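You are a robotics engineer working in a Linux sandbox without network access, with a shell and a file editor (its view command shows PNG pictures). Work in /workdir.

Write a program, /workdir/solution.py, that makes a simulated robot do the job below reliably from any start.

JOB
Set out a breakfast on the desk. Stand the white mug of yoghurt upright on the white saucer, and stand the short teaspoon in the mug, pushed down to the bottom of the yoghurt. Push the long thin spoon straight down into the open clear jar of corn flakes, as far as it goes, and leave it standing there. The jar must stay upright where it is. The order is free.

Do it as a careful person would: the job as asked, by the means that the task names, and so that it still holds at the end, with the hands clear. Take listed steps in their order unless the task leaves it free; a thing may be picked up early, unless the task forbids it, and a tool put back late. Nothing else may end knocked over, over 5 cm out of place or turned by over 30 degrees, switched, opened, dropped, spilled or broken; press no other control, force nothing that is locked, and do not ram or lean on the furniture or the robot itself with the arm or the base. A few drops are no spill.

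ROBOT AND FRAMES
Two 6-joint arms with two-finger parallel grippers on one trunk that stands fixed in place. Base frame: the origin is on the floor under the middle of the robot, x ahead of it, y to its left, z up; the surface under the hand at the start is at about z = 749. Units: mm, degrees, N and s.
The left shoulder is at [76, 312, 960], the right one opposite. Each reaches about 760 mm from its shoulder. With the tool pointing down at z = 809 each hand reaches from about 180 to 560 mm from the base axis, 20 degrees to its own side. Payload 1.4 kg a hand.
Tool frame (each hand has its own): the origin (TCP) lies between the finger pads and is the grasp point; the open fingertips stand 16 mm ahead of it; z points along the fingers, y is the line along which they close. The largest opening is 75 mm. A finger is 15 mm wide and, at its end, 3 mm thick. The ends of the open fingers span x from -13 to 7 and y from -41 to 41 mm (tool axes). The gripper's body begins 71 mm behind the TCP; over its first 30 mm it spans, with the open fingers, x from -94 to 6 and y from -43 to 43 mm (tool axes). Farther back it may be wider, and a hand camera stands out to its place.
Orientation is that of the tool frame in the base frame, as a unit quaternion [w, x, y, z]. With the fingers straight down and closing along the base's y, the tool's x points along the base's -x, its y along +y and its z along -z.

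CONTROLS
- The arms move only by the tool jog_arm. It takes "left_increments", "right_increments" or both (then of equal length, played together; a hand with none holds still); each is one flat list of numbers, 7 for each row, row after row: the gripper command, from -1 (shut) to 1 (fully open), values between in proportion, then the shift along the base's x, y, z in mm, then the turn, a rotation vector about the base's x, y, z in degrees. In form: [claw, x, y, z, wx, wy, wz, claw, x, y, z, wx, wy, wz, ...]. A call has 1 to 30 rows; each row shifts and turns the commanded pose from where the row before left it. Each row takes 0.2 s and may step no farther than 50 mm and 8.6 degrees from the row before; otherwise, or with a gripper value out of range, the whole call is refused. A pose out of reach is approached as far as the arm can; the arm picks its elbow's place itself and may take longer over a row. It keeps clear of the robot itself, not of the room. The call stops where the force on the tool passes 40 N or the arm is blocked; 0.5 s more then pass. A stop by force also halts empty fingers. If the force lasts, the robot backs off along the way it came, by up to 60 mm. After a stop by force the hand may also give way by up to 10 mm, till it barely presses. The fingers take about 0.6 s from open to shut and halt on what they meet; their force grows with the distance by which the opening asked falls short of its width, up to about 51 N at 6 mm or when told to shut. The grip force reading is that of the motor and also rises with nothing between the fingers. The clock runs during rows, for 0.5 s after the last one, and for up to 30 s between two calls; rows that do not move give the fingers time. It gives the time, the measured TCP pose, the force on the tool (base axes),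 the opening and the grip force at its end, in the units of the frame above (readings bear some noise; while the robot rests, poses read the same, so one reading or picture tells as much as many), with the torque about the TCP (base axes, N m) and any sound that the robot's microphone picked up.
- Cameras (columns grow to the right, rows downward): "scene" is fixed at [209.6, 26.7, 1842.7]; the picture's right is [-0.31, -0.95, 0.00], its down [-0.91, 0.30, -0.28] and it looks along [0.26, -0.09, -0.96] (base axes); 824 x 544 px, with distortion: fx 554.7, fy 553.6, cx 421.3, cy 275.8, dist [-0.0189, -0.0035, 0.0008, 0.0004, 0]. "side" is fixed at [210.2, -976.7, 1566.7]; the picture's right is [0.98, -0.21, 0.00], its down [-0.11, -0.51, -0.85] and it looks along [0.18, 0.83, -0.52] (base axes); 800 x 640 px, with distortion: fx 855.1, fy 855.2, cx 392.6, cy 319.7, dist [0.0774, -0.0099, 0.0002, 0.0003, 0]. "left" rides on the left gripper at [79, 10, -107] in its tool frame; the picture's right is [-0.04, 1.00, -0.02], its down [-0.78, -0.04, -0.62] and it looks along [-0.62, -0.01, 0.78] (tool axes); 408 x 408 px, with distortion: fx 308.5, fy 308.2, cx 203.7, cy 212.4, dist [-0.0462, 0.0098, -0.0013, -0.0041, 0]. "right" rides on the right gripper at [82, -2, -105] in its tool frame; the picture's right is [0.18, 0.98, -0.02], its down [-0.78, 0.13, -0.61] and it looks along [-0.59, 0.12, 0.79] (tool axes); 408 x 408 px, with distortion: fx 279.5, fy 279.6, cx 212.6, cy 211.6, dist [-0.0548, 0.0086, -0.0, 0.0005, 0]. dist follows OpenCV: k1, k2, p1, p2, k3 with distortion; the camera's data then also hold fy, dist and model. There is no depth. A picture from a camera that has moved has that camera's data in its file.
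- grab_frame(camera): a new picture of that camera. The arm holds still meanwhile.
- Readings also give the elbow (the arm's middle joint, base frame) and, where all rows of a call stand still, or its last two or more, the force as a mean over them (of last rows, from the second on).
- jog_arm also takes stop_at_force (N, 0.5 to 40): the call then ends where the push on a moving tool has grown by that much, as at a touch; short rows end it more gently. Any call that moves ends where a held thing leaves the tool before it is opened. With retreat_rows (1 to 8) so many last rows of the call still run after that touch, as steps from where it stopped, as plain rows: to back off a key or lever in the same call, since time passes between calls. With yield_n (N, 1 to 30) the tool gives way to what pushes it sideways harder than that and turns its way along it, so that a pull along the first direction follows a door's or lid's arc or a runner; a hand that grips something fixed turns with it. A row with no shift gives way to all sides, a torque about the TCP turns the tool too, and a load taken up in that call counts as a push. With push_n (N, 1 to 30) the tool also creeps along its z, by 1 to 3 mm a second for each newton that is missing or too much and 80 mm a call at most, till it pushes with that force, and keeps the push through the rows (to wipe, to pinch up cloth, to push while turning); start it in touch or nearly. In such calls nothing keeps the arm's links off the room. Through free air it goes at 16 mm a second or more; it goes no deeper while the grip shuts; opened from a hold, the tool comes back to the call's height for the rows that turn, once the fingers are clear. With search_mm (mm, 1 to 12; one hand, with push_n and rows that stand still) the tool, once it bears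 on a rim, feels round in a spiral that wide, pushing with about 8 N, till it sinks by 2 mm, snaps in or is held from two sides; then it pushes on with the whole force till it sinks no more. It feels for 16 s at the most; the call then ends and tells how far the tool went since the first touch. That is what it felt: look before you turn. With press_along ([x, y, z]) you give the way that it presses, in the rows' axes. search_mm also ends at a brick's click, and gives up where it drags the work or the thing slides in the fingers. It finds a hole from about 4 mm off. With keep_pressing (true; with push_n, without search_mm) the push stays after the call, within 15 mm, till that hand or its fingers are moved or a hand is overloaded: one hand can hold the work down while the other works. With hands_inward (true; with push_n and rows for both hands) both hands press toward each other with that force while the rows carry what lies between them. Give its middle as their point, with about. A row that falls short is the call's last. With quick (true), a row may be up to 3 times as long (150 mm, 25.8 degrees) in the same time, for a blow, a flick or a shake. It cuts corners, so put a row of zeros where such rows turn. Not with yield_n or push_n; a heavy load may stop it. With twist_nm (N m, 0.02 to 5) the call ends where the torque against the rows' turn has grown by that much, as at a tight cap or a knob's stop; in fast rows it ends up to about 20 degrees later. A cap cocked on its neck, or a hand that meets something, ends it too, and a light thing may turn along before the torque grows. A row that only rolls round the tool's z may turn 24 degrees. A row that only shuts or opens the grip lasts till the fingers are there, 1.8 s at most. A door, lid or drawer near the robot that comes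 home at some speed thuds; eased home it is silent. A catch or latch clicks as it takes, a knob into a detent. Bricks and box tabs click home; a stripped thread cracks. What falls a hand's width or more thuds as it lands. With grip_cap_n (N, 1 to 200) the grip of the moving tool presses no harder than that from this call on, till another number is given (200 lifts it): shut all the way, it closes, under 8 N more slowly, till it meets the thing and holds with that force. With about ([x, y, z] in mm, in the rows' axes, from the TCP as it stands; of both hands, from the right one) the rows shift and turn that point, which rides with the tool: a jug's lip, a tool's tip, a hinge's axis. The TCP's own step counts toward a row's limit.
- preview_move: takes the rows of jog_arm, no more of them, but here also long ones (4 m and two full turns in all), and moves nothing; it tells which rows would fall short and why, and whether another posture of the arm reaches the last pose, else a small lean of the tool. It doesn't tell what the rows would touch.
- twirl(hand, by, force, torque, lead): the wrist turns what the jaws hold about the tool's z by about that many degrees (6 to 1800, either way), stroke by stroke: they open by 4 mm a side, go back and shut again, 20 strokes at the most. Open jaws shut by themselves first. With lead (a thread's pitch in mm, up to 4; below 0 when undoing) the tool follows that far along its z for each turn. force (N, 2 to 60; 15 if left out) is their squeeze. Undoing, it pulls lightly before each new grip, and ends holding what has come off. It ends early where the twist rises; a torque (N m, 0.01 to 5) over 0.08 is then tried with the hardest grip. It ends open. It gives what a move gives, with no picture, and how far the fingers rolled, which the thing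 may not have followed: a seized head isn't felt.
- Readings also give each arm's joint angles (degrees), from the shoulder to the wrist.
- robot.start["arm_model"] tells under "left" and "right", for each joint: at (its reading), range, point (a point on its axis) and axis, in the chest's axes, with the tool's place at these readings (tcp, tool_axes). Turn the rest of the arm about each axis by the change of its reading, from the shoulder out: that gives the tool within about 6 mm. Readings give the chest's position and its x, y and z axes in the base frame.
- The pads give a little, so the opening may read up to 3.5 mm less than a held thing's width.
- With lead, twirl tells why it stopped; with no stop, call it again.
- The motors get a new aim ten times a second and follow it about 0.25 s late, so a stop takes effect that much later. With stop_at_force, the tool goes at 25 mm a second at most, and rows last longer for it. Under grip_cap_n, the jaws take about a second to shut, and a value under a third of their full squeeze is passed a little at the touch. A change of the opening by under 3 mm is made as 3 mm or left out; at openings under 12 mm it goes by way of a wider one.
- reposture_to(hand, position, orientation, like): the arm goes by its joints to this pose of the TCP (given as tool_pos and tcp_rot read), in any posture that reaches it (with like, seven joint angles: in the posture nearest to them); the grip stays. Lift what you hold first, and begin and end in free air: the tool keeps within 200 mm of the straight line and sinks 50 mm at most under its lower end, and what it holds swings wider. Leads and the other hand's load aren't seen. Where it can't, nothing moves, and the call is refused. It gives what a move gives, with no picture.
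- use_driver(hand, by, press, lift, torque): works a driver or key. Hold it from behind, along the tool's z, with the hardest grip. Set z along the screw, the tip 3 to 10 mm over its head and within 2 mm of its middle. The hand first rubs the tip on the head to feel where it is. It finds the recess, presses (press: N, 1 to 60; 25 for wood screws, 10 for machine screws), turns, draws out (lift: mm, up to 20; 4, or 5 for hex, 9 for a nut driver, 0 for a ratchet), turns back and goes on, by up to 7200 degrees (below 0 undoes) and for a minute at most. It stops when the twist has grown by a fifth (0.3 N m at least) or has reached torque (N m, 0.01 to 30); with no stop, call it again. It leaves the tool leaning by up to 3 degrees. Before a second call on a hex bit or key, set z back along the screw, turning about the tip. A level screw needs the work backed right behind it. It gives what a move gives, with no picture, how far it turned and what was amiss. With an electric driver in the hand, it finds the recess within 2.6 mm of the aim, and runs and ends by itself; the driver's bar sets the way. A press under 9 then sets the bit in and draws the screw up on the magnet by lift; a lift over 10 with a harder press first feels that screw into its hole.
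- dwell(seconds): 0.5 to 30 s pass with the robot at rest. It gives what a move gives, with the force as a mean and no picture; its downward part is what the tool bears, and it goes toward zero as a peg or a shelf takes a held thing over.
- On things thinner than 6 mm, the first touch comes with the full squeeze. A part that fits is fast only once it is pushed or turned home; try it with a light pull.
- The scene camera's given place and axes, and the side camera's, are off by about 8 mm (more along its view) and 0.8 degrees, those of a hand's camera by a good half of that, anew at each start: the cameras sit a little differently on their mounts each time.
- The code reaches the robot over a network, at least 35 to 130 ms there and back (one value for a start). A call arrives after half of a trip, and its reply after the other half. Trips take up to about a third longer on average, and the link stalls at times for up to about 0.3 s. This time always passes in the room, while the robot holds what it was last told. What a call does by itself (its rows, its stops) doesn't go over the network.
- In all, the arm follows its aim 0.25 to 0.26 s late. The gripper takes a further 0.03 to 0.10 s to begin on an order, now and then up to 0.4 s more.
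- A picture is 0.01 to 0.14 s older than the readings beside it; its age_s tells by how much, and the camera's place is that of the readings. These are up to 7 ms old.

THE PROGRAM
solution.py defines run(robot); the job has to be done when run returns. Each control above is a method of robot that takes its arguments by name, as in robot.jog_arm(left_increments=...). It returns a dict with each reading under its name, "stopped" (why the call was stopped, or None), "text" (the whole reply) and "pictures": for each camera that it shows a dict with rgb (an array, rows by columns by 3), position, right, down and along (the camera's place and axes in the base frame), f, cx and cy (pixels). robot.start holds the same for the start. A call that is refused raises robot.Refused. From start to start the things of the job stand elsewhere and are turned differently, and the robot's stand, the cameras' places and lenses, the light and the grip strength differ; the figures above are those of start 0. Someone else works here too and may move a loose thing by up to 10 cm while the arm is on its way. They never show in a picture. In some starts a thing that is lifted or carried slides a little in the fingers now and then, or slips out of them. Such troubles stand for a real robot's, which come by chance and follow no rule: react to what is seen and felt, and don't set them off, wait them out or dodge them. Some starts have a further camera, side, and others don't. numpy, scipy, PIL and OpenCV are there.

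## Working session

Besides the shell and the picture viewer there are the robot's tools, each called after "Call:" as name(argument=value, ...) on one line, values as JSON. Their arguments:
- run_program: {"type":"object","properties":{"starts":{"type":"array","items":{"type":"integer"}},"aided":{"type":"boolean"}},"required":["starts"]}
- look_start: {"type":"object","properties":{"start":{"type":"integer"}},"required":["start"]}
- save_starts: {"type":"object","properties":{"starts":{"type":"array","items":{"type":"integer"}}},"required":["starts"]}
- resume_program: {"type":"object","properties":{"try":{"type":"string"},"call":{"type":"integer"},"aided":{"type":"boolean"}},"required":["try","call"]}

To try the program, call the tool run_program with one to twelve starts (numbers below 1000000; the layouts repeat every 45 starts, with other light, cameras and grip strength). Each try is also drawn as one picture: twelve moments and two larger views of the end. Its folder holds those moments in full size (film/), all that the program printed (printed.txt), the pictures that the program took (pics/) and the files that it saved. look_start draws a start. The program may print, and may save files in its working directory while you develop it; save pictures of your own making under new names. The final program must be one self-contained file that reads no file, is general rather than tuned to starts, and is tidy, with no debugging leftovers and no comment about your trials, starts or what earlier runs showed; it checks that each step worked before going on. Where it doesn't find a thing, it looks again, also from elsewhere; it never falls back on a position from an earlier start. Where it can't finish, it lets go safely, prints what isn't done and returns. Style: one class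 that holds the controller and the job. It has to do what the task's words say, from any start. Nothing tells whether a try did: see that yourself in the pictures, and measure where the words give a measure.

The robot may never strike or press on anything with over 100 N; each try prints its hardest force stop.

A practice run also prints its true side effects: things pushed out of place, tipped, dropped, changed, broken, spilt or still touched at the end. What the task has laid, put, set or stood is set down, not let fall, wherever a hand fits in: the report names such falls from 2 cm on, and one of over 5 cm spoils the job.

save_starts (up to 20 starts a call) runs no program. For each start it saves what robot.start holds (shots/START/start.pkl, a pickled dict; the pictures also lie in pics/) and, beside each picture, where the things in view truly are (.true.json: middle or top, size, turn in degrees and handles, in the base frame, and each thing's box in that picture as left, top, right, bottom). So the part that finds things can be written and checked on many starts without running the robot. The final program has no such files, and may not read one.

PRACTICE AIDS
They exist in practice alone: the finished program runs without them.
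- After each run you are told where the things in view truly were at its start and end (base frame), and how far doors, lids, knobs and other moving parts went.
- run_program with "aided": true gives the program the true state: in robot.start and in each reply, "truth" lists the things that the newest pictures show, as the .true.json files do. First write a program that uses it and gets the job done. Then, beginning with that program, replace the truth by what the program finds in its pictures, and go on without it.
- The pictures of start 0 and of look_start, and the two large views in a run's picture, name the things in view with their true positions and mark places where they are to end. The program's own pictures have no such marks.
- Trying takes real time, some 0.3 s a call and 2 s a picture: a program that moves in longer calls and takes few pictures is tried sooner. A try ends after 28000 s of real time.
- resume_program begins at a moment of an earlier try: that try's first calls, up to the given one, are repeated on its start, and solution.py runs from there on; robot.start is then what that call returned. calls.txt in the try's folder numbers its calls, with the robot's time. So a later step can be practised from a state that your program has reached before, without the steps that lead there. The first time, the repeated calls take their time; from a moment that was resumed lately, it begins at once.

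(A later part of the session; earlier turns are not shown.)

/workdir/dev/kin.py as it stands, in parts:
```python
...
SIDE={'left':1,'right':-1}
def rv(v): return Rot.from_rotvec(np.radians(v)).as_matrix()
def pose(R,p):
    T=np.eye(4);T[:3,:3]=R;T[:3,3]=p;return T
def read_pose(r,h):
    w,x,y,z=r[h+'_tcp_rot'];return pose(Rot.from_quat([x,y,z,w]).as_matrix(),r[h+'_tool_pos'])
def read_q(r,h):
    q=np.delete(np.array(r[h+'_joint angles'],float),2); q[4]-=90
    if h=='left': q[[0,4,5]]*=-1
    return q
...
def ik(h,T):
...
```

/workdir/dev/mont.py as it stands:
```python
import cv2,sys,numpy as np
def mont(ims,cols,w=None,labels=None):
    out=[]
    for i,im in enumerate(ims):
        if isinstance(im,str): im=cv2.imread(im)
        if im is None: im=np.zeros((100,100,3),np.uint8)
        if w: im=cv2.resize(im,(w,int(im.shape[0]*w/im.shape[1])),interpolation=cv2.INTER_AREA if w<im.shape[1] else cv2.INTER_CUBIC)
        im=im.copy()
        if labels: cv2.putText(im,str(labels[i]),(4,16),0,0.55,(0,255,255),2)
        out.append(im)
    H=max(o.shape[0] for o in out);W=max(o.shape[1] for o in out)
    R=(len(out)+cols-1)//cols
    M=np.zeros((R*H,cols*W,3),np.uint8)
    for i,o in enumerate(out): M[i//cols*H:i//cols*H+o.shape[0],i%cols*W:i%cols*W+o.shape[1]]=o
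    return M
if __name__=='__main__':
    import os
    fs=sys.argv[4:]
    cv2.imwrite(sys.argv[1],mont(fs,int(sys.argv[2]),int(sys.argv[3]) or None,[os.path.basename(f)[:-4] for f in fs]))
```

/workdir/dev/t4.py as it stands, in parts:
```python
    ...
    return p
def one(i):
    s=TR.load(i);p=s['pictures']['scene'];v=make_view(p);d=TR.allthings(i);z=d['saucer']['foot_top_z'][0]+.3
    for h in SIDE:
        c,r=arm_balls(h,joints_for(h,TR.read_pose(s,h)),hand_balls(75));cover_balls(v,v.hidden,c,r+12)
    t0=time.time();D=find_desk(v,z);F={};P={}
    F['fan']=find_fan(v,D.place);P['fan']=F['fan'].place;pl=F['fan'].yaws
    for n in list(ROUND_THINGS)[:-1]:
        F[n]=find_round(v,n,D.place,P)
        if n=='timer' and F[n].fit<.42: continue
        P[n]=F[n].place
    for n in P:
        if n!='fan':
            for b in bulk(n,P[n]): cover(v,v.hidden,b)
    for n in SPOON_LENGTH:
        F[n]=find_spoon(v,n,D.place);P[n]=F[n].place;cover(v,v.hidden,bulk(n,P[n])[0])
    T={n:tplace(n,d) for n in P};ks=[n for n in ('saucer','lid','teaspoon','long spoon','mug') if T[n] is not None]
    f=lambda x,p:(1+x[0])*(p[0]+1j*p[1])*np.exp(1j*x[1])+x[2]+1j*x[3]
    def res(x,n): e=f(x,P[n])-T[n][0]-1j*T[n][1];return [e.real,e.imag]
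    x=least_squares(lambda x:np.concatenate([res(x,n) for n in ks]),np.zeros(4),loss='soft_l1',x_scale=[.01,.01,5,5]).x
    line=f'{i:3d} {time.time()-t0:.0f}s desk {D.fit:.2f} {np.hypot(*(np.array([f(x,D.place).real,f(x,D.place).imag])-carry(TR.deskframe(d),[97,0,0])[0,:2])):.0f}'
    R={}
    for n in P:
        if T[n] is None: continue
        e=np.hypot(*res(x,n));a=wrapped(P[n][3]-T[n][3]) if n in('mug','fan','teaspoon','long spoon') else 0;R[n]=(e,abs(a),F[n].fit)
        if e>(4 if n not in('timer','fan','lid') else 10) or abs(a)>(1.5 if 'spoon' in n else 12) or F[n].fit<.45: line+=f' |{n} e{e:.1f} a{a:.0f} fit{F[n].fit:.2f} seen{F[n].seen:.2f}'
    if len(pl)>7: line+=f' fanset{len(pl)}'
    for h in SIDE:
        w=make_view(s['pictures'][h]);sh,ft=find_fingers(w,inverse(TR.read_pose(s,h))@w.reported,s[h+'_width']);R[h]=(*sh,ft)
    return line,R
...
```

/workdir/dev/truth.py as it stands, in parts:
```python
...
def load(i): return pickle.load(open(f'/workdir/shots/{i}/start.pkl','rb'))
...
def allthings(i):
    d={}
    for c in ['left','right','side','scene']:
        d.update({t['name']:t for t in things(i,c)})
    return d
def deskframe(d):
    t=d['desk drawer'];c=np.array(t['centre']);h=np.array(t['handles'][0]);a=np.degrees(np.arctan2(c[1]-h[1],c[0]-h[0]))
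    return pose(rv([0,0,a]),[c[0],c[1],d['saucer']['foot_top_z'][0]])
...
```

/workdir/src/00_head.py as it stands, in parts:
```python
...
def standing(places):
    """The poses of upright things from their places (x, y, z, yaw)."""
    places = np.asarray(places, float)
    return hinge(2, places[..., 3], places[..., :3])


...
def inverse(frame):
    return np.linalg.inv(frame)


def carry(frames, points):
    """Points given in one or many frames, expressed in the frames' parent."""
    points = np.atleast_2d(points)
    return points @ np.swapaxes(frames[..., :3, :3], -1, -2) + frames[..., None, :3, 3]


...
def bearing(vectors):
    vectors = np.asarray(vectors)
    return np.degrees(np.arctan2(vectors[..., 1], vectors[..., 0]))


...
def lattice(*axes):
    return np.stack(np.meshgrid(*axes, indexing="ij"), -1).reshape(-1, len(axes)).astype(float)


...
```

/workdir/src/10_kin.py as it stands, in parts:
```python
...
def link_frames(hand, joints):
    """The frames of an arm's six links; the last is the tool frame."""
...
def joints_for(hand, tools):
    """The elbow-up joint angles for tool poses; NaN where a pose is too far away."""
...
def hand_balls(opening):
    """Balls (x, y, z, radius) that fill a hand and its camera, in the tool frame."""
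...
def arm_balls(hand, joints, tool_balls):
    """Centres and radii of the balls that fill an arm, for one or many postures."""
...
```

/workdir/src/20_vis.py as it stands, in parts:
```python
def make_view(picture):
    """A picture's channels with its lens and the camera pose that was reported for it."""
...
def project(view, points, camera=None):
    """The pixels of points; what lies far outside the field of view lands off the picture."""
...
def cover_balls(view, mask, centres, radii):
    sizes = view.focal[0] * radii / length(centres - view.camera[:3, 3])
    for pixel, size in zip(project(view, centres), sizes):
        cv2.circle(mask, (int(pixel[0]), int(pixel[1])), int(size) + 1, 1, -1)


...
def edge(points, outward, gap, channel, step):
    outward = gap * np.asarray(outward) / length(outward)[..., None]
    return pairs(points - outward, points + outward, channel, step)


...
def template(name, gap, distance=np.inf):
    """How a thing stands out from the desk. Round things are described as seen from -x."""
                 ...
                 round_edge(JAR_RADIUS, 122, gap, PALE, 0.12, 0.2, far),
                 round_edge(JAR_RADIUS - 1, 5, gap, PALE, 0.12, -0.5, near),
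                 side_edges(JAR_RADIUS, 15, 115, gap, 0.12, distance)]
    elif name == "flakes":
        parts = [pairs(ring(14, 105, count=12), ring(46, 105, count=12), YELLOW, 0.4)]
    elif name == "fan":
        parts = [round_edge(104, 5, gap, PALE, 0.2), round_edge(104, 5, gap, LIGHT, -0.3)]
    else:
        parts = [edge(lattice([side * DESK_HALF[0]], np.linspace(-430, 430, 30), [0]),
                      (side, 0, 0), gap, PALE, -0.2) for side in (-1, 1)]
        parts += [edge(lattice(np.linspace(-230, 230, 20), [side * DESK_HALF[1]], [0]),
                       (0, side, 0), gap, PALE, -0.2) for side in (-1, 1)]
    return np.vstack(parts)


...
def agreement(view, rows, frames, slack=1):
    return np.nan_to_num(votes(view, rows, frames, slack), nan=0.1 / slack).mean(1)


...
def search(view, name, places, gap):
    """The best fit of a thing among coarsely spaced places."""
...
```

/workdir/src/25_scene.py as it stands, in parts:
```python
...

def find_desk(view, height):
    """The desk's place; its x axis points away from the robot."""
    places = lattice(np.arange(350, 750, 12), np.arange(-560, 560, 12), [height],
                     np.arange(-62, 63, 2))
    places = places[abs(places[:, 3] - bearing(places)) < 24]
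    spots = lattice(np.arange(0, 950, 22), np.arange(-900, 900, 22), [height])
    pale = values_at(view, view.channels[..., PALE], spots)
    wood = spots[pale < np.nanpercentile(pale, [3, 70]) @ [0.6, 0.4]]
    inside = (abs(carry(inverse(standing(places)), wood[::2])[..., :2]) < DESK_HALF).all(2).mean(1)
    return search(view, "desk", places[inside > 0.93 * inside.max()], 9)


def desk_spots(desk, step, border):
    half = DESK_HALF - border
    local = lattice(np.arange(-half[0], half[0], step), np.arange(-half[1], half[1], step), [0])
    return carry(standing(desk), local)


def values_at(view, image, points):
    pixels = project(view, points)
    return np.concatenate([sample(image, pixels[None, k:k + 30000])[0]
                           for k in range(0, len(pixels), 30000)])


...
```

View /workdir/start0/pics/000_side.png

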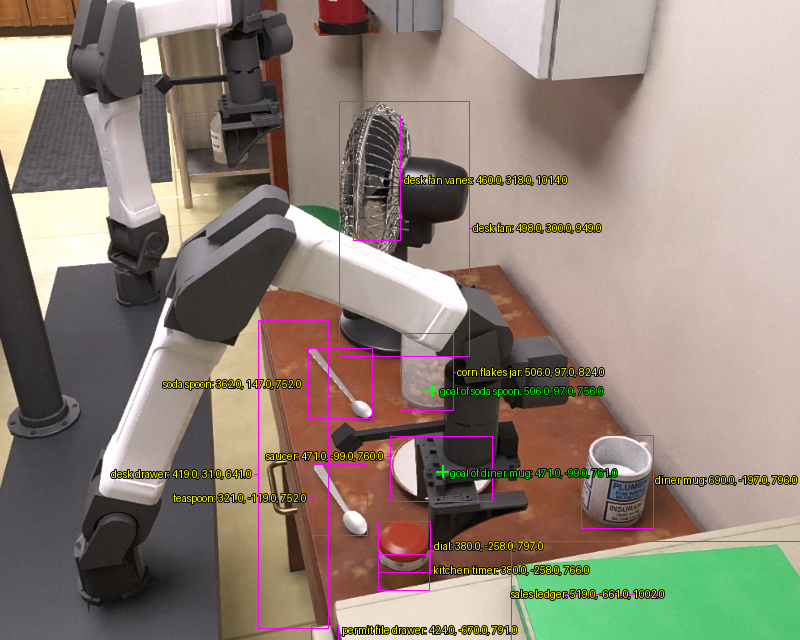

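View /workdir/start0/pics/000_scene.png

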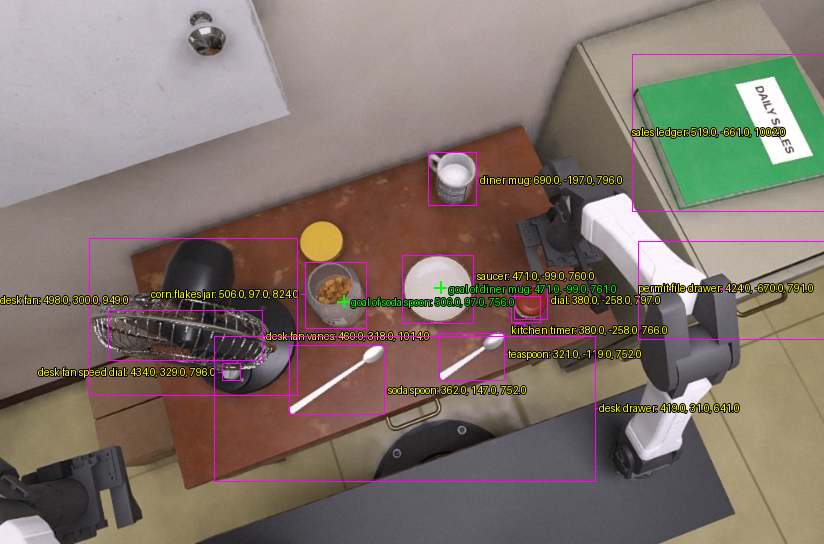

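View /workdir/start0/pics/000_right.png

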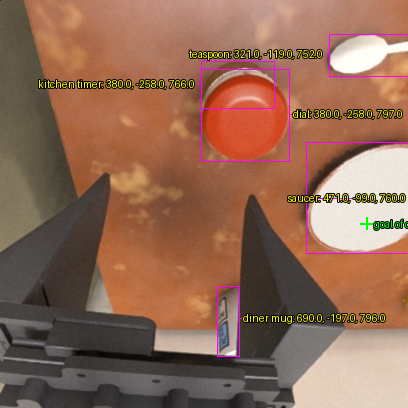

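```bash
cd /workdir && cat shots/0/pics/000_scene.true.json | python3 -c "
import json,sys
d=json.load(sys.stdin)
print(d.keys())
for k,v in d.items():
    if k=='things':
        for t in v: print(t)
    else: print(k,v)
"; cat runs/005_start0/printed.txt | head -40; cat dev/kin.py
```

```text
dict_keys(['time_s', 'things'])
time_s 0.0
{'name': 'diner mug', 'centre': [690.0, -197.0, 796.0], 'size': [111.0, 78.0, 94.0], 'yaw': 32.0, 'tilt': 0, 'foot_top_z': [749.0, 843.0], 'handles': [[731.0, -171.0, 798.0]], 'box': [428, 152, 476, 205]}
{'name': 'saucer', 'centre': [471.0, -99.0, 760.0], 'size': [144.0, 144.0, 21.0], 'yaw': -3.0, 'tilt': 0, 'foot_top_z': [749.0, 771.0], 'box': [402, 255, 473, 323]}
{'name': 'teaspoon', 'centre': [321.0, -119.0, 752.0], 'size': [151.0, 23.0, 5.0], 'yaw': -75.0, 'tilt': 0, 'foot_top_z': [749.0, 754.0], 'box': [439, 333, 504, 380]}
{'name': 'soda spoon', 'centre': [362.0, 147.0, 752.0], 'size': [216.0, 23.0, 5.0], 'yaw': -74.0, 'tilt': 0, 'foot_top_z': [749.0, 754.0], 'box': [289, 345, 384, 414]}
{'name': 'corn flakes jar', 'centre': [506.0, 97.0, 824.0], 'size': [100.0, 100.0, 150.0], 'yaw': -148.0, 'tilt': 0, 'foot_top_z': [749.0, 899.0], 'box': [305, 262, 366, 328]}
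{'name': 'dial', 'centre': [380.0, -258.0, 797.0], 'moves': 'turns', 'axis': [0.0, 0.0, -1.0], 'pivot': [380.0, -258.0, 789.0], 'now': 0.0, 'shut_open': [0.0, 355.0], 'box': [514, 286, 547, 319]}
{'name': 'kitchen timer', 'centre': [380.0, -258.0, 766.0], 'size': [62.0, 62.0, 34.0], 'yaw': -83.0, 'tilt': 0, 'foot_top_z': [749.0, 784.0], 'box': [511, 296, 540, 322]}
{'name': 'desk fan vanes', 'centre': [460.0, 318.0, 1014.0], 'moves': 'turns', 'axis': [0.91, -0.42, 0.0], 'pivot': [484.0, 306.0, 1014.0], 'now': 0.0, 'shut_open': [0.0, 180.0], 'box': [108, 310, 262, 360]}
{'name': 'desk fan speed dial', 'centre': [434.0, 329.0, 796.0], 'handles': [[434.0, 329.0, 795.0]], 'moves': 'turns', 'axis': [0.0, 0.0, -1.0], 'pivot': [434.0, 329.0, 785.0], 'now': 0.0, 'shut_open': [0.0, 120.0], 'box': [222, 363, 240, 380]}
{'name': 'desk fan', 'centre': [498.0, 300.0, 949.0], 'size': [268.0, 220.0, 399.0], 'yaw': -115.0, 'tilt': 0, 'foot_top_z': [749.0, 1148.0], 'handles': [[493.0, 302.0, 887.0]], 'box': [89, 238, 297, 395]}
{'name': 'permit file drawer', 'centre': [424.0, -670.0, 791.0], 'handles': [[224.0, -677.0, 814.0]], 'moves': 'slides', 'axis': [-1.0, -0.03, 0.0], 'now': 0.0, 'shut_open': [0.0, 360.0], 'box': [638, 241, 850, 339]}
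{'name': 'sales ledger', 'centre': [519.0, -661.0, 1002.0], 'size': [230.0, 300.0, 25.0], 'yaw': 175.0, 'tilt': 0, 'foot_top_z': [989.0, 1014.0], 'box': [632, 54, 850, 211]}
{'name': 'desk drawer', 'centre': [419.0, 31.0, 641.0], 'handles': [[240.0, 24.0, 657.0]], 'moves': 'slides', 'axis': [-1.0, -0.03, 0.0], 'now': 0.0, 'shut_open': [0.0, 300.0], 'box': [214, 336, 595, 481]}
t 1.8 cmd [ 397. -300.  960.] err [-0.8  0.1 -3.8] dq [ 0.2  0.6  0.2 -0.1  0.2 -0.1] q [ 0.  24.3 79.5 76.2 -0.   0. ] F [-0.9, 0.2, -2.6] None []
time: 1.8
left_tool_pos: [234.3, 460.4, 1034.5]
left_tcp_rot: [-0.005, -0.003, 1.0, -0.001]
left_contact_force: [0.8, -0.8, 0.5]
left_mean force: [0.03, -0.15, 0.12]
left_torque: [0.0, 0.01, -0.01]
left_width: 75.1
left_gripper_force: 0.1
left_joint angles: [-36.1, 1.4, 0.0, 90.9, 88.4, 90.3, -35.8]
left_elbow: [81.2, 314.9, 1223.8]
right_tool_pos: [396.2, -299.9, 956.2]
right_tcp_rot: [-0.006, -0.003, 1.0, -0.002]
right_contact_force: [-0.9, 0.2, -2.6]
right_mean force: [-1.96, -0.02, -2.56]
right_torque: [-0.04, -0.06, 0.0]
right_width: 75.1
right_gripper_force: 0.0
right_joint angles: [0.2, 24.9, 0.0, 79.7, 76.1, 90.2, -0.1]
right_elbow: [191.1, -300.1, 1199.9]
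right joints allow a turn about the tool's z of: [120.0, -120.0]
chest position: [-0.0, 0.0, 959.9]
chest axes: [[1.0, 0.0, 0.0], [0.0, 1.0, 0.0], [0.0, 0.0, 1.0]]
taken
t 3.8 cmd [ 420. -200.  960.] err [-0.6  2.5  3.7] dq [ 0.2 -0.4 -0.2  0.1 -0.1  0.6] q [16.  33.6 65.5 80.9 -0.  -4. ] F [-10.3, -2.3, -4.1] None []
t 5.8 cmd [ 420. -120.  960.] err [-0.7  0.2  3.3] dq [-0.  -0.7  0.5 -0.3 -0.1 -0.3] q [26.9 42.5 50.8 86.7 -0.  -3.1] F [-6.4, -3.7, -2.5] None []
t 7.9 cmd [ 380. -100.  930.] err [-0.6 -0.4 -3.9] dq [-0.1  0.8 -0.2  0.2 -0.2 -0.4] q [31.8 34.4 71.  74.6 -0.   1.8] F [4.8, 2.9, 0.2] None []
t 10.2 cmd [ 330. -100.  900.] err [ 0.5 -0.6 -3. ] dq [-0.2  0.8 -0.3  0.2 -0.3 -0.5] q [35.8 25.6 91.3 63.  -0.   5.8] F [4.7, 3.5, 1.3] None []
t 13.3 cmd [ 330. -100.  900.] err [ 0.8 -0.5 -2.6] dq [-0.2  0.6 -0.3  0.1 -0.2  0.4] q [ 41.2  23.4  94.6  62.   -0.  -38.8] F [3.1, 2.8, 0.4] None []
t 17.0 cmd [ 330. -100.  900.] err [-0.4 -0.6 -0.8] dq [-0.1  0.4 -0.2  0.3 -0.1  0.3] q [ 44.   16.4 104.1  59.5  -0.  -86. ] F [2.3, 2.0, -0.4] None []
t 25.2 cmd [ 360. -100.  900.] err [-2.9  0.3  1.1] dq [ 0.2 -0.6  0.7 -0.3 -0.1 -0.6] q [27.8 26.1 90.6 63.3 -0.  57.8] F [-4.2, -1.4, -0.7] None []
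t 28.1 cmd [ 360. -100.  900.] err [-0.4 -0.  -3.7] dq [ 0.1  0.6  0.  -0.2  0.1 -0.6] q [26.7 19.9 99.5 60.6 -0.  96.7] F [3.3, 1.9, 0.1] None []
no ik [ 53.1  50.5  52.4  97.5  14.7 -34.2]
t 37.1 cmd [ 400. -100.  950.] err [-1.8 -1.  -1.2] dq [-0.  -0.1  0.4  0.1  0.1  0.2] q [ 26.5  20.6  86.6  61.  -22.2 -61.2] F [-1.5, -0.9, -0.8] None []
t 41.1 cmd [ 450. -150.  950.] err [-3.2 -0.9  1. ] dq [-0.1 -0.5  0.5  0.2 -0.5 -0.6] q [21.1 23.4 82.9 53.7  0.4  1. ] F [-3.1, -1.1, -1.0] None []
t 43.0 cmd [ 550. -180.  950.] err [-4.8  0.9 -0.2] dq [ 0.1 -0.8  1.2 -0.1 -0.5 -0.6] q [14.3 29.8 77.8 37.5  2.4  3.5] F [-4.3, -1.4, -0.7] None []
t 45.6 cmd [ 620. -200.  920.] err [-0.6 -0.8  9.2] dq [-0.1 -1.  -0.2  0.6  0.1  0.1] q [10.2 34.7 84.9 10.4  0.1  0.1] F [0.4, 0.7, 2.3] None []
t 48.8 cmd [ 420. -100.  980.] err [ 4.1  0.1 -1.9] dq [-0.2  0.5 -0.2 -0.6  0.4  0.3] q [ 26.6  13.9  91.   47.2 -11.5 -20.6] F [3.4, 1.1, 1.8] None []
t 51.4 cmd [ 420.  -20. 1000.] err [-0.  -2.7 -4.2] dq [-0.5  0.3  0.2  0.3 -0.7 -0.6] q [ 35.9   6.9 104.5  19.   -7.   -5.9] F [2.7, 0.9, -0.3] None []
t 52.9 cmd [ 420.   -0. 1050.] err [ 2.3 -3.2 -6.5] dq [-0.7  0.5  0.4 -0.1 -0.8 -0.6] q [ 38.    2.5 104.7  13.   -6.1  -3.5] F [2.5, 0.8, 0.3] None []
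import numpy as np, cv2, pickle
from scipy.spatial.transform import Rotation as Rot
SIDE={'left':1,'right':-1}
def rv(v): return Rot.from_rotvec(np.radians(v)).as_matrix()
def pose(R,p):
    T=np.eye(4);T[:3,:3]=R;T[:3,3]=p;return T
def read_pose(r,h):
    w,x,y,z=r[h+'_tcp_rot'];return pose(Rot.from_quat([x,y,z,w]).as_matrix(),r[h+'_tool_pos'])
def read_q(r,h):
    q=np.delete(np.array(r[h+'_joint angles'],float),2); q[4]-=90
    if h=='left': q[[0,4,5]]*=-1
    return q
LO=np.array([-148,-88,2,-88,-88,-118.]);HI=np.array([148,118,175,88,88,118.])
def frames(h,q):
    F=[];T=pose(rv([0,0,q[0]]),[60,300*SIDE[h],959.9]);F.append(T)
    T=T@pose(rv([0,q[1],0]),[20,0,0]);F.append(T)
    T=T@pose(rv([0,q[2],0]),[0,0,264]);F.append(T)
    T=T@pose(rv([0,q[3],0]),[-60,0,245]);F.append(T)
    T=T@pose(rv([q[4],0,0]),[0,0,74]);F.append(T)
    T=T@pose(rv([0,0,q[5]]),[0,0,0])@pose(np.eye(3),[44,0,166.3]);F.append(T)
    return F
def fk(h,q): return frames(h,q)[-1]
def ik(h,T):
    R=T[:3,:3];W=T[:3,3]-R@[44,0,166.3]-[60,300*SIDE[h],959.9]
    a=np.degrees(np.arctan2(W[1],W[0]));R1=rv([0,0,-a])@R;z=R1[:,2]
    b=-np.degrees(np.arcsin(np.clip(z[1],-1,1)));s=np.arctan2(z[0],z[2])%(2*np.pi)
    M=(rv([0,np.degrees(s),0])@rv([b,0,0])).T@R1;c=np.degrees(np.arctan2(M[1,0],M[0,0]))
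    r=np.hypot(W[0],W[1])-20-74*np.sin(s);u=W[2]-74*np.cos(s);L=np.hypot(60,245)
    k=(r*r+u*u-264**2-L*L)/(2*264*L)
    if abs(k)>1: return None
    e=np.arccos(k);sh=np.arctan2(r,u)-np.arctan2(L*np.sin(e),264+L*np.cos(e));e+=np.arctan2(60,245)
    return np.array([a,np.degrees(sh),np.degrees(e),np.degrees(s-sh-e),b,c])
def ok(q): return q is not None and (q>LO).all() and (q<HI).all()
DOWN=np.diag([-1.,1,-1])
```

```bash
cd /workdir/dev && export OMP_NUM_THREADS=1 OPENBLAS_NUM_THREADS=1 && cat > t5.py <<'E'
import sys
import truth as TR
from mont import mont
for f in ('00_head','10_kin','20_vis','25_scene'): exec(open(f'../src/{f}.py').read())
ims=[]
S=[int(a) for a in sys.argv[1:]]
for i in S:
    s=TR.load(i);p=s['pictures']['scene'];v=make_view(p);d=TR.allthings(i);z=d['saucer']['foot_top_z'][0]+.3
    for h in SIDE:
        c,r=arm_balls(h,joints_for(h,TR.read_pose(s,h)),hand_balls(75));cover_balls(v,v.hidden,c,r+12)
    D=find_desk(v,z);im=p['rgb'][...,::-1].copy()
    C=np.array([[1,1,0],[1,-1,0],[-1,-1,0],[-1,1,0]])*[*DESK_HALF,0]
    cv2.polylines(im,[np.int32(project(v,carry(standing(D.place),C)))],True,(0,0,255),1)
    cv2.polylines(im,[np.int32(project(v,carry(TR.deskframe(d),C+[97,0,0])))],True,(0,255,0),1)
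    ims.append(im);ims.append(cv2.cvtColor(np.uint8(np.clip(255+v.channels[...,PALE]*300,0,255)),cv2.COLOR_GRAY2BGR))
cv2.imwrite('m1.png',mont(ims,2,640))
E
python3 t5.py 13 14 5
```

```text
(no output)
```

View /workdir/dev/m1.png

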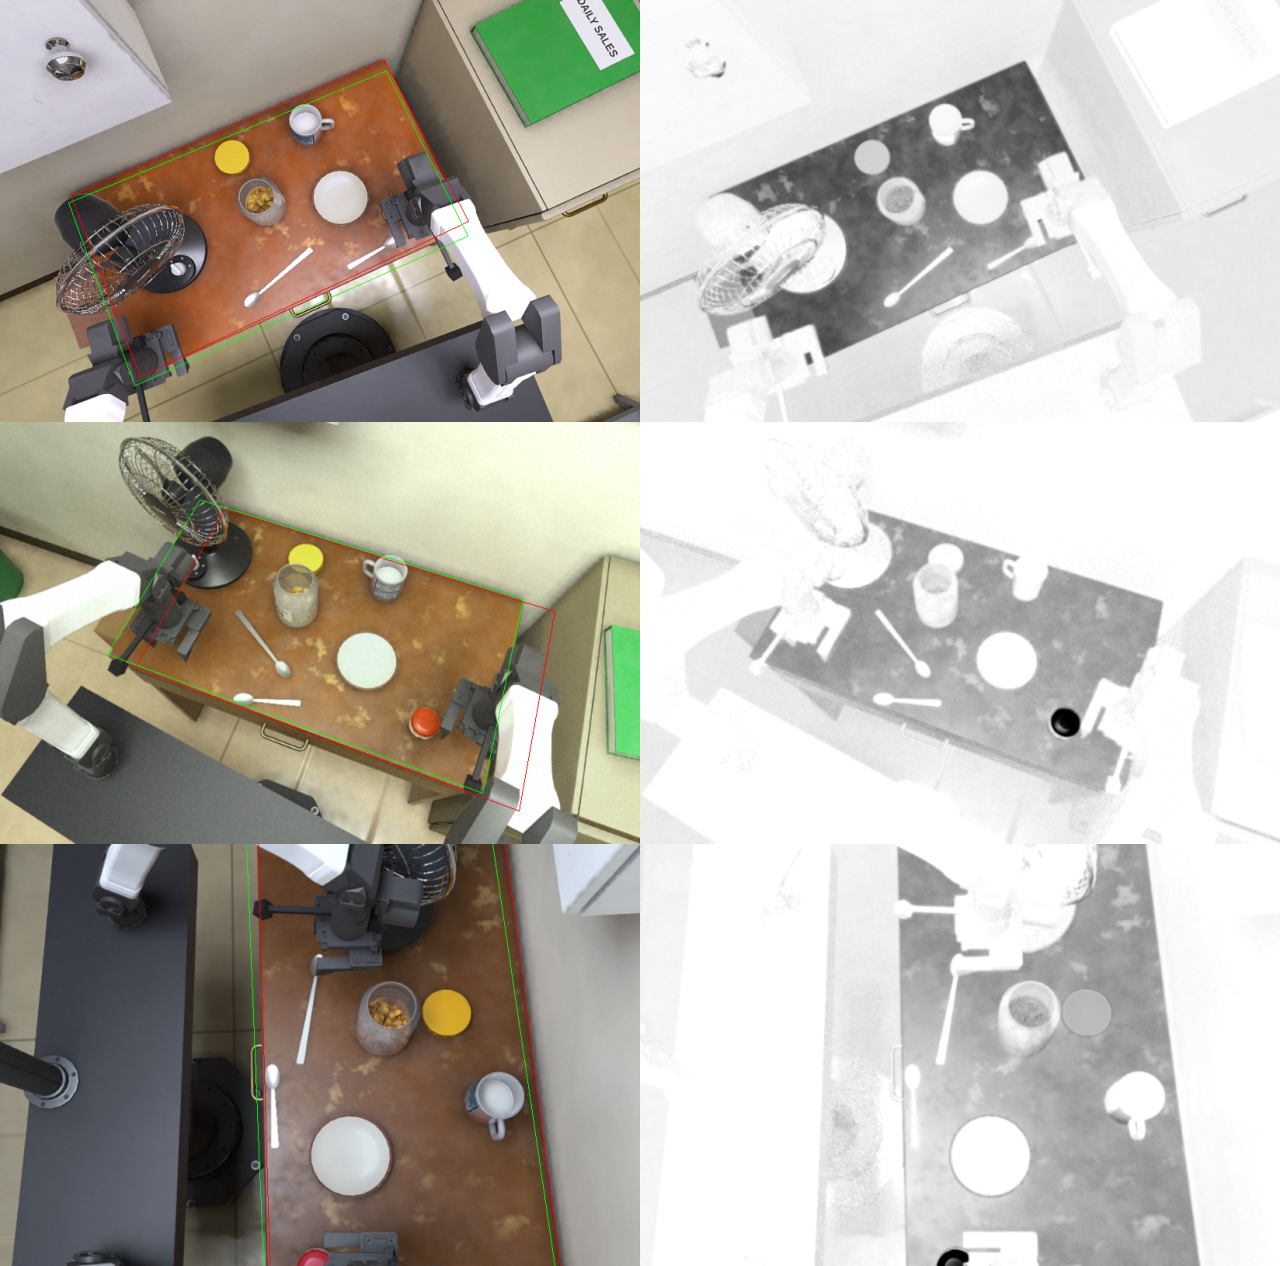

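```bash
cd /workdir && export OMP_NUM_THREADS=1 OPENBLAS_NUM_THREADS=1 && python3 - <<'E'
s=open('src/25_scene.py').read()
a=s.index('def find_desk');b=s.index('def desk_spots')
s=s[:a]+'''def find_desk(views, height):
    """The desk's place, x pointing to the wall. The first view finds it, all help with its ends."""
    places = lattice(np.arange(350, 750, 12), np.arange(-560, 560, 12), [height],
                     np.arange(-62, 63, 2))
    places = places[abs(places[:, 3] - bearing(places)) < 24]
    spots = lattice(np.arange(0, 950, 22), np.arange(-900, 900, 22), [height])
    pale = values_at(views[0], views[0].channels[..., PALE], spots)
    wood = spots[pale < np.nanpercentile(pale, [3, 70]) @ [0.6, 0.4]]
    inside = (abs(carry(inverse(standing(places)), wood[::2])[..., :2]) < DESK_HALF).all(2).mean(1)
    place = search(views[0], "desk", places[inside > 0.93 * inside.max()], 9).place
    line = carry(standing(place), lattice([0], np.arange(-150, 151, 3), [0]))
    places = np.c_[line, np.full(len(line), place[3])]
    score = sum(agreement(view, template("desk ends", gap), standing(places))
                for view in views for gap in (8, 20))
    return places[score > score.max() - 0.01].mean(0)


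'''+s[b:]
open('src/25_scene.py','w').write(s)
s=open('src/20_vis.py').read()
a=s.index('    else:\n        parts = [edge(lattice([side * DESK_HALF[0]]');b=s.index('    return np.vstack(parts)')
s=s[:a]+'''    elif name == "desk ends":
        parts = [edge(lattice(np.linspace(-230, 230, 20), [side * DESK_HALF[1]], [0]),
                      (0, side, 0), gap, PALE, -0.2) for side in (-1, 1)]
    else:
        parts = [edge(lattice([side * DESK_HALF[0]], np.linspace(-430, 430, 30), [0]),
                      (side, 0, 0), gap, PALE, -0.2) for side in (-1, 1)]
        parts.append(template("desk ends", gap))
'''+s[b:]
open('src/20_vis.py','w').write(s)
s=open('dev/t4.py').read()
s=s.replace("D=find_desk(v,z);","D=SimpleNamespace(place=find_desk([v]+[hv(s,h) for h in SIDE],z),fit=1);")
s=s.replace("def one(i):","""def hv(s,h):
    w=make_view(s['pictures'][h]);b=hand_balls(75)[:-6];cover_balls(w,w.hidden,carry(TR.read_pose(s,h),b[:,:3]),b[:,3]+5);return w
def one(i):""")
open('dev/t4.py','w').write(s)
E
cd dev && python3 t4.py
```

```text
  3 6s desk 1.00 29 |long spoon e0.2 a2 fit0.99 seen1.00
  5 5s desk 1.00 27 |fan e5.9 a-109 fit0.40 seen0.53 |long spoon e0.4 a-2 fit0.96 seen0.58 fanset14
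  7 6s desk 1.00 6 |fan e25.2 a-3 fit0.46 seen0.31
  9 6s desk 1.00 12 |fan e1.3 a12 fit0.41 seen0.53 fanset8
 11 6s desk 1.00 13 |fan e2.1 a-112 fit0.53 seen0.56 fanset21
 12 6s desk 1.00 5 |fan e1.8 a166 fit0.41 seen0.42 fanset41
 13 6s desk 1.00 219 |fan e535.2 a-4 fit1.10 seen1.00 |mug e227.1 a0 fit0.83 seen1.00 |jar e222.6 a0 fit0.97 seen1.00 |long spoon e293.6 a0 fit0.96 seen1.00 |teaspoon e2.2 a3 fit0.75 seen1.00
 18 5s desk 1.00 4 |fan e2.5 a-124 fit0.56 seen0.69 fanset10
 19 6s desk 1.00 5 |fan e5.8 a15 fit1.07 seen1.00
 20 6s desk 1.00 5 |fan e2.2 a-14 fit0.70 seen0.67 fanset12
 22 5s desk 1.00 6 |fan e0.8 a-5 fit0.32 seen0.72 fanset15
 28 5s desk 1.00 6 |fan e0.5 a-3 fit0.30 seen0.44
 30 5s desk 1.00 1 |teaspoon e0.2 a-2 fit0.88 seen1.00
 32 5s desk 1.00 35 |fan e3.3 a-22 fit0.45 seen0.36 fanset15
 33 6s desk 1.00 19
 39 5s desk 1.00 4 |fan e17.1 a13 fit0.46 seen0.53 fanset8
 40 5s desk 1.00 19
 41 5s desk 1.00 6 fanset17
 42 5s desk 1.00 4 |fan e3.1 a92 fit0.49 seen1.00 |teaspoon e0.6 a2 fit0.85 seen0.88 fanset9
 44 5s desk 1.00 14
 45 5s desk 1.00 5 |long spoon e0.7 a2 fit0.94 seen1.00 |teaspoon e1.6 a2 fit0.92 seen1.00
 65 5s desk 1.00 6 fanset17
saucer [0.65 0.   0.98] [0.27 0.   0.97] [1.75 0.   0.99]
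lid [3.83 0.   0.83] [2.13 0.   0.68] [5.24 0.   0.89]
mug [0.8  1.   0.84] [0.26 0.   0.76] [2.35 4.   0.88]
timer [5.37 0.   0.59] [0.95 0.   0.5 ] [8.8  0.   0.67]
jar [1.23 0.   0.89] [0.35 0.   0.77] [2.61 0.   0.95]
fan [2.17 4.5  0.82] [0.77 1.   0.42] [ 5.73 71.    1.21]
long spoon [0.66 0.45 0.96] [0.1  0.12 0.85] [1.64 1.13 0.97]
teaspoon [0.58 0.58 0.92] [0.27 0.11 0.86] [1.19 1.28 0.97]
left [ 1.69 -0.03 -3.84  0.68] [-5.   -5.02 -8.98  0.55] [6.05 2.84 0.91 0.75]
right [-0.53 -0.85 -2.93  0.69] [-4.43 -3.62 -7.7   0.63] [4.2  2.84 2.35 0.79]
```

```bash
cd /workdir/dev && export OMP_NUM_THREADS=1 OPENBLAS_NUM_THREADS=1 && sed -e "s/    R={}/    R={};np.set_printoptions(precision=1,suppress=True);[print(n,P[n],T[n]) for n in P];print(x)/" -e "s/^if __name__.*/one(13)\nif 0:/" t4.py > t4b.py && python3 t4b.py; rm t4b.py
```

```text
fan [ 592.8  269.7  744.3 -156. ] [ 578.  275.  744. -152.]
saucer [ 576.6 -190.8  744.3    0. ] [ 556. -185.  744.   87.]
lid [764.9  35.8 744.3   0. ] None
mug [ 774.1 -167.9  744.3 -106. ] [ 750.5 -164.1  744.  -106. ]
jar [618.2  -3.8 744.3   0. ] [600.   0. 744.  46.]
long spoon [439.3  21.9 744.3 111.2] [421.  28. 744. 111.]
teaspoon [697.7 322.6 744.3 -76.6] [ 397. -217.  744.  -80.]
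[  -0.7    2.   571.3 -371. ]
```

```bash
cd /workdir && cat > dev/exp2.py <<'E'
def run(robot):
    np.set_printoptions(precision=1,suppress=True)
    h='right';cmd=np.array(robot.start[h+'_tool_pos'],float)
    def go(d,n,tag='',g=0,**k):
        nonlocal cmd
        d=np.array(d,float);cmd=cmd+d
        r=robot.jog_arm(right_increments=[g,*map(float,d/n),0,0,0]*n,**k)
        print(tag,'t',r['time'],'cmd',cmd,'at',np.array(r[h+'_tool_pos']),'F',r[h+'_contact_force'],r['stopped']);return r
    go([0,0,40],3);go([100,20,0],5);go([0,0,-120],6)
    r=go([0,0,-70],20,'touch',stop_at_force=6);print(r['text'][:300])
    go([0,0,0],2,'still')
    for i in range(3): go([0,0,4],1,'up')
    go([0,0,30],3,'up30')
    go([0,0,-20],3)
    for i in range(8): go([0,0,-4],1,'step')
    go([0,0,30],3,'up30')
    r=go([0,0,0],12,'push',push_n=4);print(r['text'][:200])
    go([0,0,0],2,'still')
    go([0,0,30],3,'up30')
    go([0,0,-50],20,'touch3',stop_at_force=3)
    go([0,0,-50],20,'touch3',stop_at_force=3)
    go([0,0,50],4,'up50')
E
cat dev/kin.py dev/exp2.py > solution.py
```

```text
(no output)
```

Call:
run_program(starts=[0], aided=true)

```text
start 0: the program ran to its end; ended at 30 s after 25 calls; force stops 0; side effects: none; picture: runs/006_start0/film.png
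truly, at the start (base frame, mm): diner mug middle [690.0, -197.0, 796.0], turned 32.0 degrees; saucer middle [471.0, -99.0, 760.0], turned -3.0 degrees; teaspoon middle [321.0, -119.0, 752.0], turned -75.0 degrees; soda spoon middle [362.0, 147.0, 752.0], turned -74.0 degrees; corn flakes jar middle [506.0, 97.0, 824.0], turned -148.0 degrees; dial middle [380.0, -258.0, 797.0], turned to 0.0 degrees (shut 0.0, open 355.0); kitchen timer middle [380.0, -258.0, 766.0], turned -83.0 degrees; desk fan vanes middle [460.0, 318.0, 1014.0], turned to 0.0 degrees (shut 0.0, open 180.0); desk fan speed dial middle [434.0, 329.0, 796.0], turned to 0.0 degrees (shut 0.0, open 120.0); desk fan middle [498.0, 300.0, 949.0], turned -115.0 degrees; permit file drawer middle [424.0, -670.0, 791.0], slid to 0.0 (shut 0.0, open 360.0); sales ledger middle [519.0, -661.0, 1002.0], turned 175.0 degrees; desk drawer middle [419.0, 31.0, 641.0], slid to 0.0 (shut 0.0, open 300.0)
truly, at the end (base frame, mm): diner mug middle [690.0, -197.0, 796.0], turned 32.0 degrees; saucer middle [471.0, -99.0, 760.0], turned -3.0 degrees; teaspoon middle [321.0, -119.0, 752.0], turned -75.0 degrees; soda spoon middle [362.0, 147.0, 752.0], turned -74.0 degrees; corn flakes jar middle [506.0, 97.0, 824.0], turned -148.0 degrees; dial middle [380.0, -258.0, 797.0], turned to 0.0 degrees (shut 0.0, open 355.0); kitchen timer middle [380.0, -258.0, 766.0], turned -83.0 degrees; desk fan vanes middle [460.0, 318.0, 1014.0], turned to 0.0 degrees (shut 0.0, open 180.0); desk fan speed dial middle [434.0, 329.0, 796.0], turned to 0.0 degrees (shut 0.0, open 120.0); desk fan middle [498.0, 300.0, 949.0], turned -115.0 degrees; desk drawer middle [419.0, 31.0, 641.0], slid to 0.0 (shut 0.0, open 300.0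); permit file drawer middle [424.0, -670.0, 791.0], slid to 0.0 (shut 0.0, open 360.0); sales ledger middle [519.0, -661.0, 1002.0], turned 175.0 degrees; corn flakes jar cap middle [643.0, 98.0, 757.0], turned 152.0 degrees
truly, parts that move: dial turns from 0 (shut) to 355 (open) degrees: 0 at the start, 0 to 0 on the way, 0 at the end; desk fan vanes turns from 0 (shut) to 180 (open) degrees: 0 at the start, 0 to 0 on the way, 0 at the end; desk fan speed dial turns from 0 (shut) to 120 (open) degrees: 0 at the start, 0 to 0 on the way, 0 at the end; permit file drawer slides from 0 (shut) to 360 (open) mm: 0 at the start, 0 to 0 on the way, 0 at the end; desk drawer slides from 0 (shut) to 300 (open) mm: 0 at the start, 0 to 0 on the way, 0 at the end
ripper_force: 0.0
left_joint angles: [-36.1, 1.4, 0.0, 90.9, 88.4, 90.3, -35.8]
left_elbow: [81.2, 314.9, 1223.8]

still t 7.6 cmd [ 496.9 -280.5  734.1] at [ 497.  -281.3  795.5] F [4.9, 0.3, 0.1] None
up t 8.5 cmd [ 496.9 -280.5  738.1] at [ 495.6 -280.9  795.8] F [-0.5, 0.3, -0.9] None
up t 9.3 cmd [ 496.9 -280.5  742.1] at [ 493.9 -280.6  797.7] F [2.7, -0.5, -3.4] None
up t 10.1 cmd [ 496.9 -280.5  746.1] at [ 493.  -281.   800.9] F [0.3, -0.9, -2.4] None
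up30 t 11.4 cmd [ 496.9 -280.5  776.1] at [ 492.6 -280.6  830.3] F [1.1, 0.2, -2.2] None
 t 12.6 cmd [ 496.9 -280.5  756.1] at [ 498.3 -280.3  823.7] F [2.2, -0.1, 0.7] None
step t 13.5 cmd [ 496.9 -280.5  752.1] at [ 499.8 -280.3  822.4] F [0.2, 0.4, 2.8] None
step t 14.3 cmd [ 496.9 -280.5  748.1] at [ 499.2 -280.5  817.4] F [-0.2, -1.1, 1.6] None
step t 15.2 cmd [ 496.9 -280.5  744.1] at [ 499.8 -280.8  814.8] F [-0.3, -0.7, 1.2] None
step t 16.0 cmd [ 496.9 -280.5  740.1] at [ 499.8 -280.3  810.7] F [-0.4, -0.4, 1.5] None
step t 16.8 cmd [ 496.9 -280.5  736.1] at [ 499.5 -280.2  806.4] F [3.3, -1.0, 1.0] None
step t 17.6 cmd [ 496.9 -280.5  732.1] at [ 499.2 -280.4  802.9] F [2.6, -0.8, 2.6] None
step t 18.5 cmd [ 496.9 -280.5  728.1] at [ 498.8 -280.5  798.3] F [-1.4, -0.8, 1.6] None
step t 19.3 cmd [ 496.9 -280.5  724.1] at [ 499.4 -280.4  794.3] F [-1.2, -0.1, 2.1] None
up30 t 20.6 cmd [ 496.9 -280.5  754.1] at [ 492.2 -281.2  806.9] F [5.0, 0.9, -2.7] None
push t 23.6 cmd [ 496.9 -280.5  754.1] at [ 499.5 -281.   787.3] F [-1.3, -0.8, 2.4] None
time: 23.6
left_tool_pos: [234.3, 460.4, 1034.5]
left_tcp_rot: [-0.005, -0.003, 1.0, -0.001]
left_contact_force: [0.6, -0.7, 0.4]
left_mean force: [0.0, 0.09, 0.08]
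left_torque: [0.0, -0.01, -0.02]
le
still t 24.6 cmd [ 496.9 -280.5  754.1] at [ 499.5 -281.3  787.4] F [0.5, 0.0, 1.2] None
up30 t 25.9 cmd [ 496.9 -280.5  784.1] at [ 491.6 -281.9  799.3] F [3.0, -0.2, -2.7] None
touch3 t 27.2 cmd [ 496.9 -280.5  734.1] at [ 493.  -281.1  799. ] F [0.4, 0.3, 0.2] stopped in row 4 (right hand): the force on the tool changed by as much as was asked; the commanded pose now lies on the row's line, as far along as the tool got
touch3 t 28.4 cmd [ 496.9 -280.5  684.1] at [ 493.2 -280.7  799. ] F [-0.4, 0.3, -0.1] stopped in row 3 (right hand): the force on the tool changed by as much as was asked; the commanded pose now lies on the row's line, as far along as the tool got
up50 t 29.8 cmd [ 496.9 -280.5  734.1] at [ 490.3 -281.2  839.5] F [1.5, -0.3, -3.0] None
```

```bash
cd /workdir && head -8 runs/006_start0/printed.txt; cat runs/006_start0/calls.txt | cut -c1-200 | head -8; ls runs/006_start0
```

```text
 t 1.2 cmd [ 396.9 -300.5  924.1] at [ 395.3 -300.7  919.9] F [-1.2, -0.2, -3.0] None
 t 2.9 cmd [ 496.9 -280.5  924.1] at [ 496.7 -280.6  928.2] F [-11.7, -1.3, -3.4] None
 t 4.8 cmd [ 496.9 -280.5  804.1] at [ 500.2 -281.2  810.4] F [-5.6, 0.2, 2.2] None
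touch t 6.6 cmd [ 496.9 -280.5  734.1] at [ 498.  -280.6  795.5] F [9.5, -0.2, -1.3] stopped in row 6 (right hand): the force on the tool changed by as much as was asked; the commanded pose now lies on the row's line, as far along as the tool got
time: 6.6
left_tool_pos: [234.3, 460.4, 1034.5]
left_tcp_rot: [-0.005, -0.003, 1.0, -0.001]
left_contact_force: [-0.5, 0.0, -0.3]
1 1.2 s jog_arm
2 2.9 s jog_arm
3 4.8 s jog_arm
4 6.6 s jog_arm
5 7.6 s jog_arm
6 8.5 s jog_arm
7 9.3 s jog_arm
8 10.1 s jog_arm
calls.txt
film
film.png
pics
printed.txt
solution.py
```

```bash
cd /workdir/dev && export OMP_NUM_THREADS=1 OPENBLAS_NUM_THREADS=1 && cat > t6.py <<'E'
import pickle,kin
for f in ('00_head','10_kin'): exec(open(f'../src/{f}.py').read())
np.set_printoptions(precision=2,suppress=True,linewidth=160)
def jac(h,q):
    F=link_frames(h,q);p=F[-1][:3,3];J=[]
    for k in range(6):
        a=F[k][:3,JOINT_AXES[k]];o=F[min(k,4)][:3,3];J.append([*np.cross(a,p-o)/1000,*a])
    return np.array(J)
for st in (0,45,90,135):
    L=pickle.load(open(f'../runs/005_start{st}/log.pkl','rb'));D=[];T=[]
    for k,r,cmd in L:
        if k!='jog': continue
        q=kin.read_q(r,'right');D.append(joints_for('right',cmd)-q)
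        T.append(jac('right',q)@np.r_[r['right_mean force'],r['right_torque']])
    D=np.array(D);T=np.array(T)
    print(st,'K',np.array([np.polyfit(np.radians(D[:,j]),T[:,j],1)[0] for j in range(6)]),'corr',np.array([np.corrcoef(D[:,j],T[:,j])[0,1] for j in range(6)]))
    print('  dq p10',np.percentile(D,10,0),'p90',np.percentile(D,90,0))
    print('  ik-q',np.abs([joints_for('right',kin.read_pose(r,'right'))-kin.read_q(r,'right') for k,r,c in L if k=='jog']).max(0))
print(L[1][1]['right_tcp_rot'],L[1][1]['right_tool_pos'],L[1][1]['right_joint angles'],L[2][1]['pictures']['right']['along'],L[2][1]['pictures']['right']['position'])
E
python3 t6.py
```

```text
0 K [ -29.54   22.29 -156.68   71.14    3.83   -2.82] corr [-0.65  0.34 -0.71  0.34  0.38 -0.19]
  dq p10 [-0.2  -0.64 -0.67 -0.31 -0.25 -0.28] p90 [0.34 0.69 0.23 0.39 0.53 0.61]
  ik-q [0.11 0.14 0.16 0.14 0.11 0.12]
45 K [ -26.59   35.86 -113.01   41.1     6.04   -1.04] corr [-0.56  0.63 -0.73  0.31  0.46 -0.07]
  dq p10 [-0.2  -0.97 -0.88 -0.92 -0.26 -0.34] p90 [0.23 0.8  0.7  0.48 0.3  0.54]
  ik-q [0.08 0.11 0.17 0.18 0.15 0.16]
90 K [ -41.74   27.64 -127.14   74.38    6.63   -5.25] corr [-0.65  0.56 -0.78  0.44  0.41 -0.33]
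  dq p10 [-0.12 -1.03 -0.7  -0.53 -0.16 -0.33] p90 [0.4  0.8  0.63 0.39 0.51 0.48]
  ik-q [0.07 0.11 0.2  0.23 0.11 0.14]
135 K [-36.57  22.72 -64.9   39.4    5.69  -4.65] corr [-0.45  0.45 -0.54  0.35  0.3  -0.27]
  dq p10 [-0.13 -0.87 -0.9  -0.96 -0.36 -0.3 ] p90 [0.26 0.58 0.72 0.51 0.24 0.51]
  ik-q [0.07 0.14 0.18 0.18 0.09 0.11]
[-0.007, -0.002, 1.0, 0.002] [395.2, -300.3, 952.7] [-0.1, 24.7, 0.0, 80.7, 75.4, 89.8, -0.3] [ 0.6   0.12 -0.79] [ 311.9 -308.2 1059.6]
```

```bash
cd /workdir && cat > dev/exp2.py <<'E'
def run(robot):
    np.set_printoptions(precision=1,suppress=True)
    h='right';cmd=read_pose(robot.start,h);f=open('log.txt','w')
    def go(d,n,tag='',g=0,w=(0,0,0),**k):
        nonlocal cmd
        d=np.array(d,float);w=np.array(w,float);cmd=pose(rv(w)@cmd[:3,:3],cmd[:3,3]+d)
        r=robot.jog_arm(right_increments=[g,*map(float,d/n),*map(float,w/n)]*n+[g,0,0,0,0,0,0]*2,**k)
        print(tag,'cmd',cmd[:3,3],'at',np.array(r[h+'_tool_pos']),'F',np.array(r.get(h+'_mean force',r[h+'_contact_force'])),'dq',ik(h,cmd)-read_q(r,h),r['stopped'],file=f);return r
    go([0,0,40],3);go([100,20,0],5);go([0,0,-140],7)
    for i in range(9): go([0,0,-6],2,'step')
    go([0,0,110],6);go([20,0,0],6,w=(0,35,0)) if 0 else go([70,-10,60],6,w=(0,-30,0))
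    go([0,0,-115],7)
    for i in range(9): go([0,0,-6],2,'step')
    go([0,0,100],6);f.close()
E
cat dev/kin.py dev/exp2.py > solution.py
```

```text
(no output)
```

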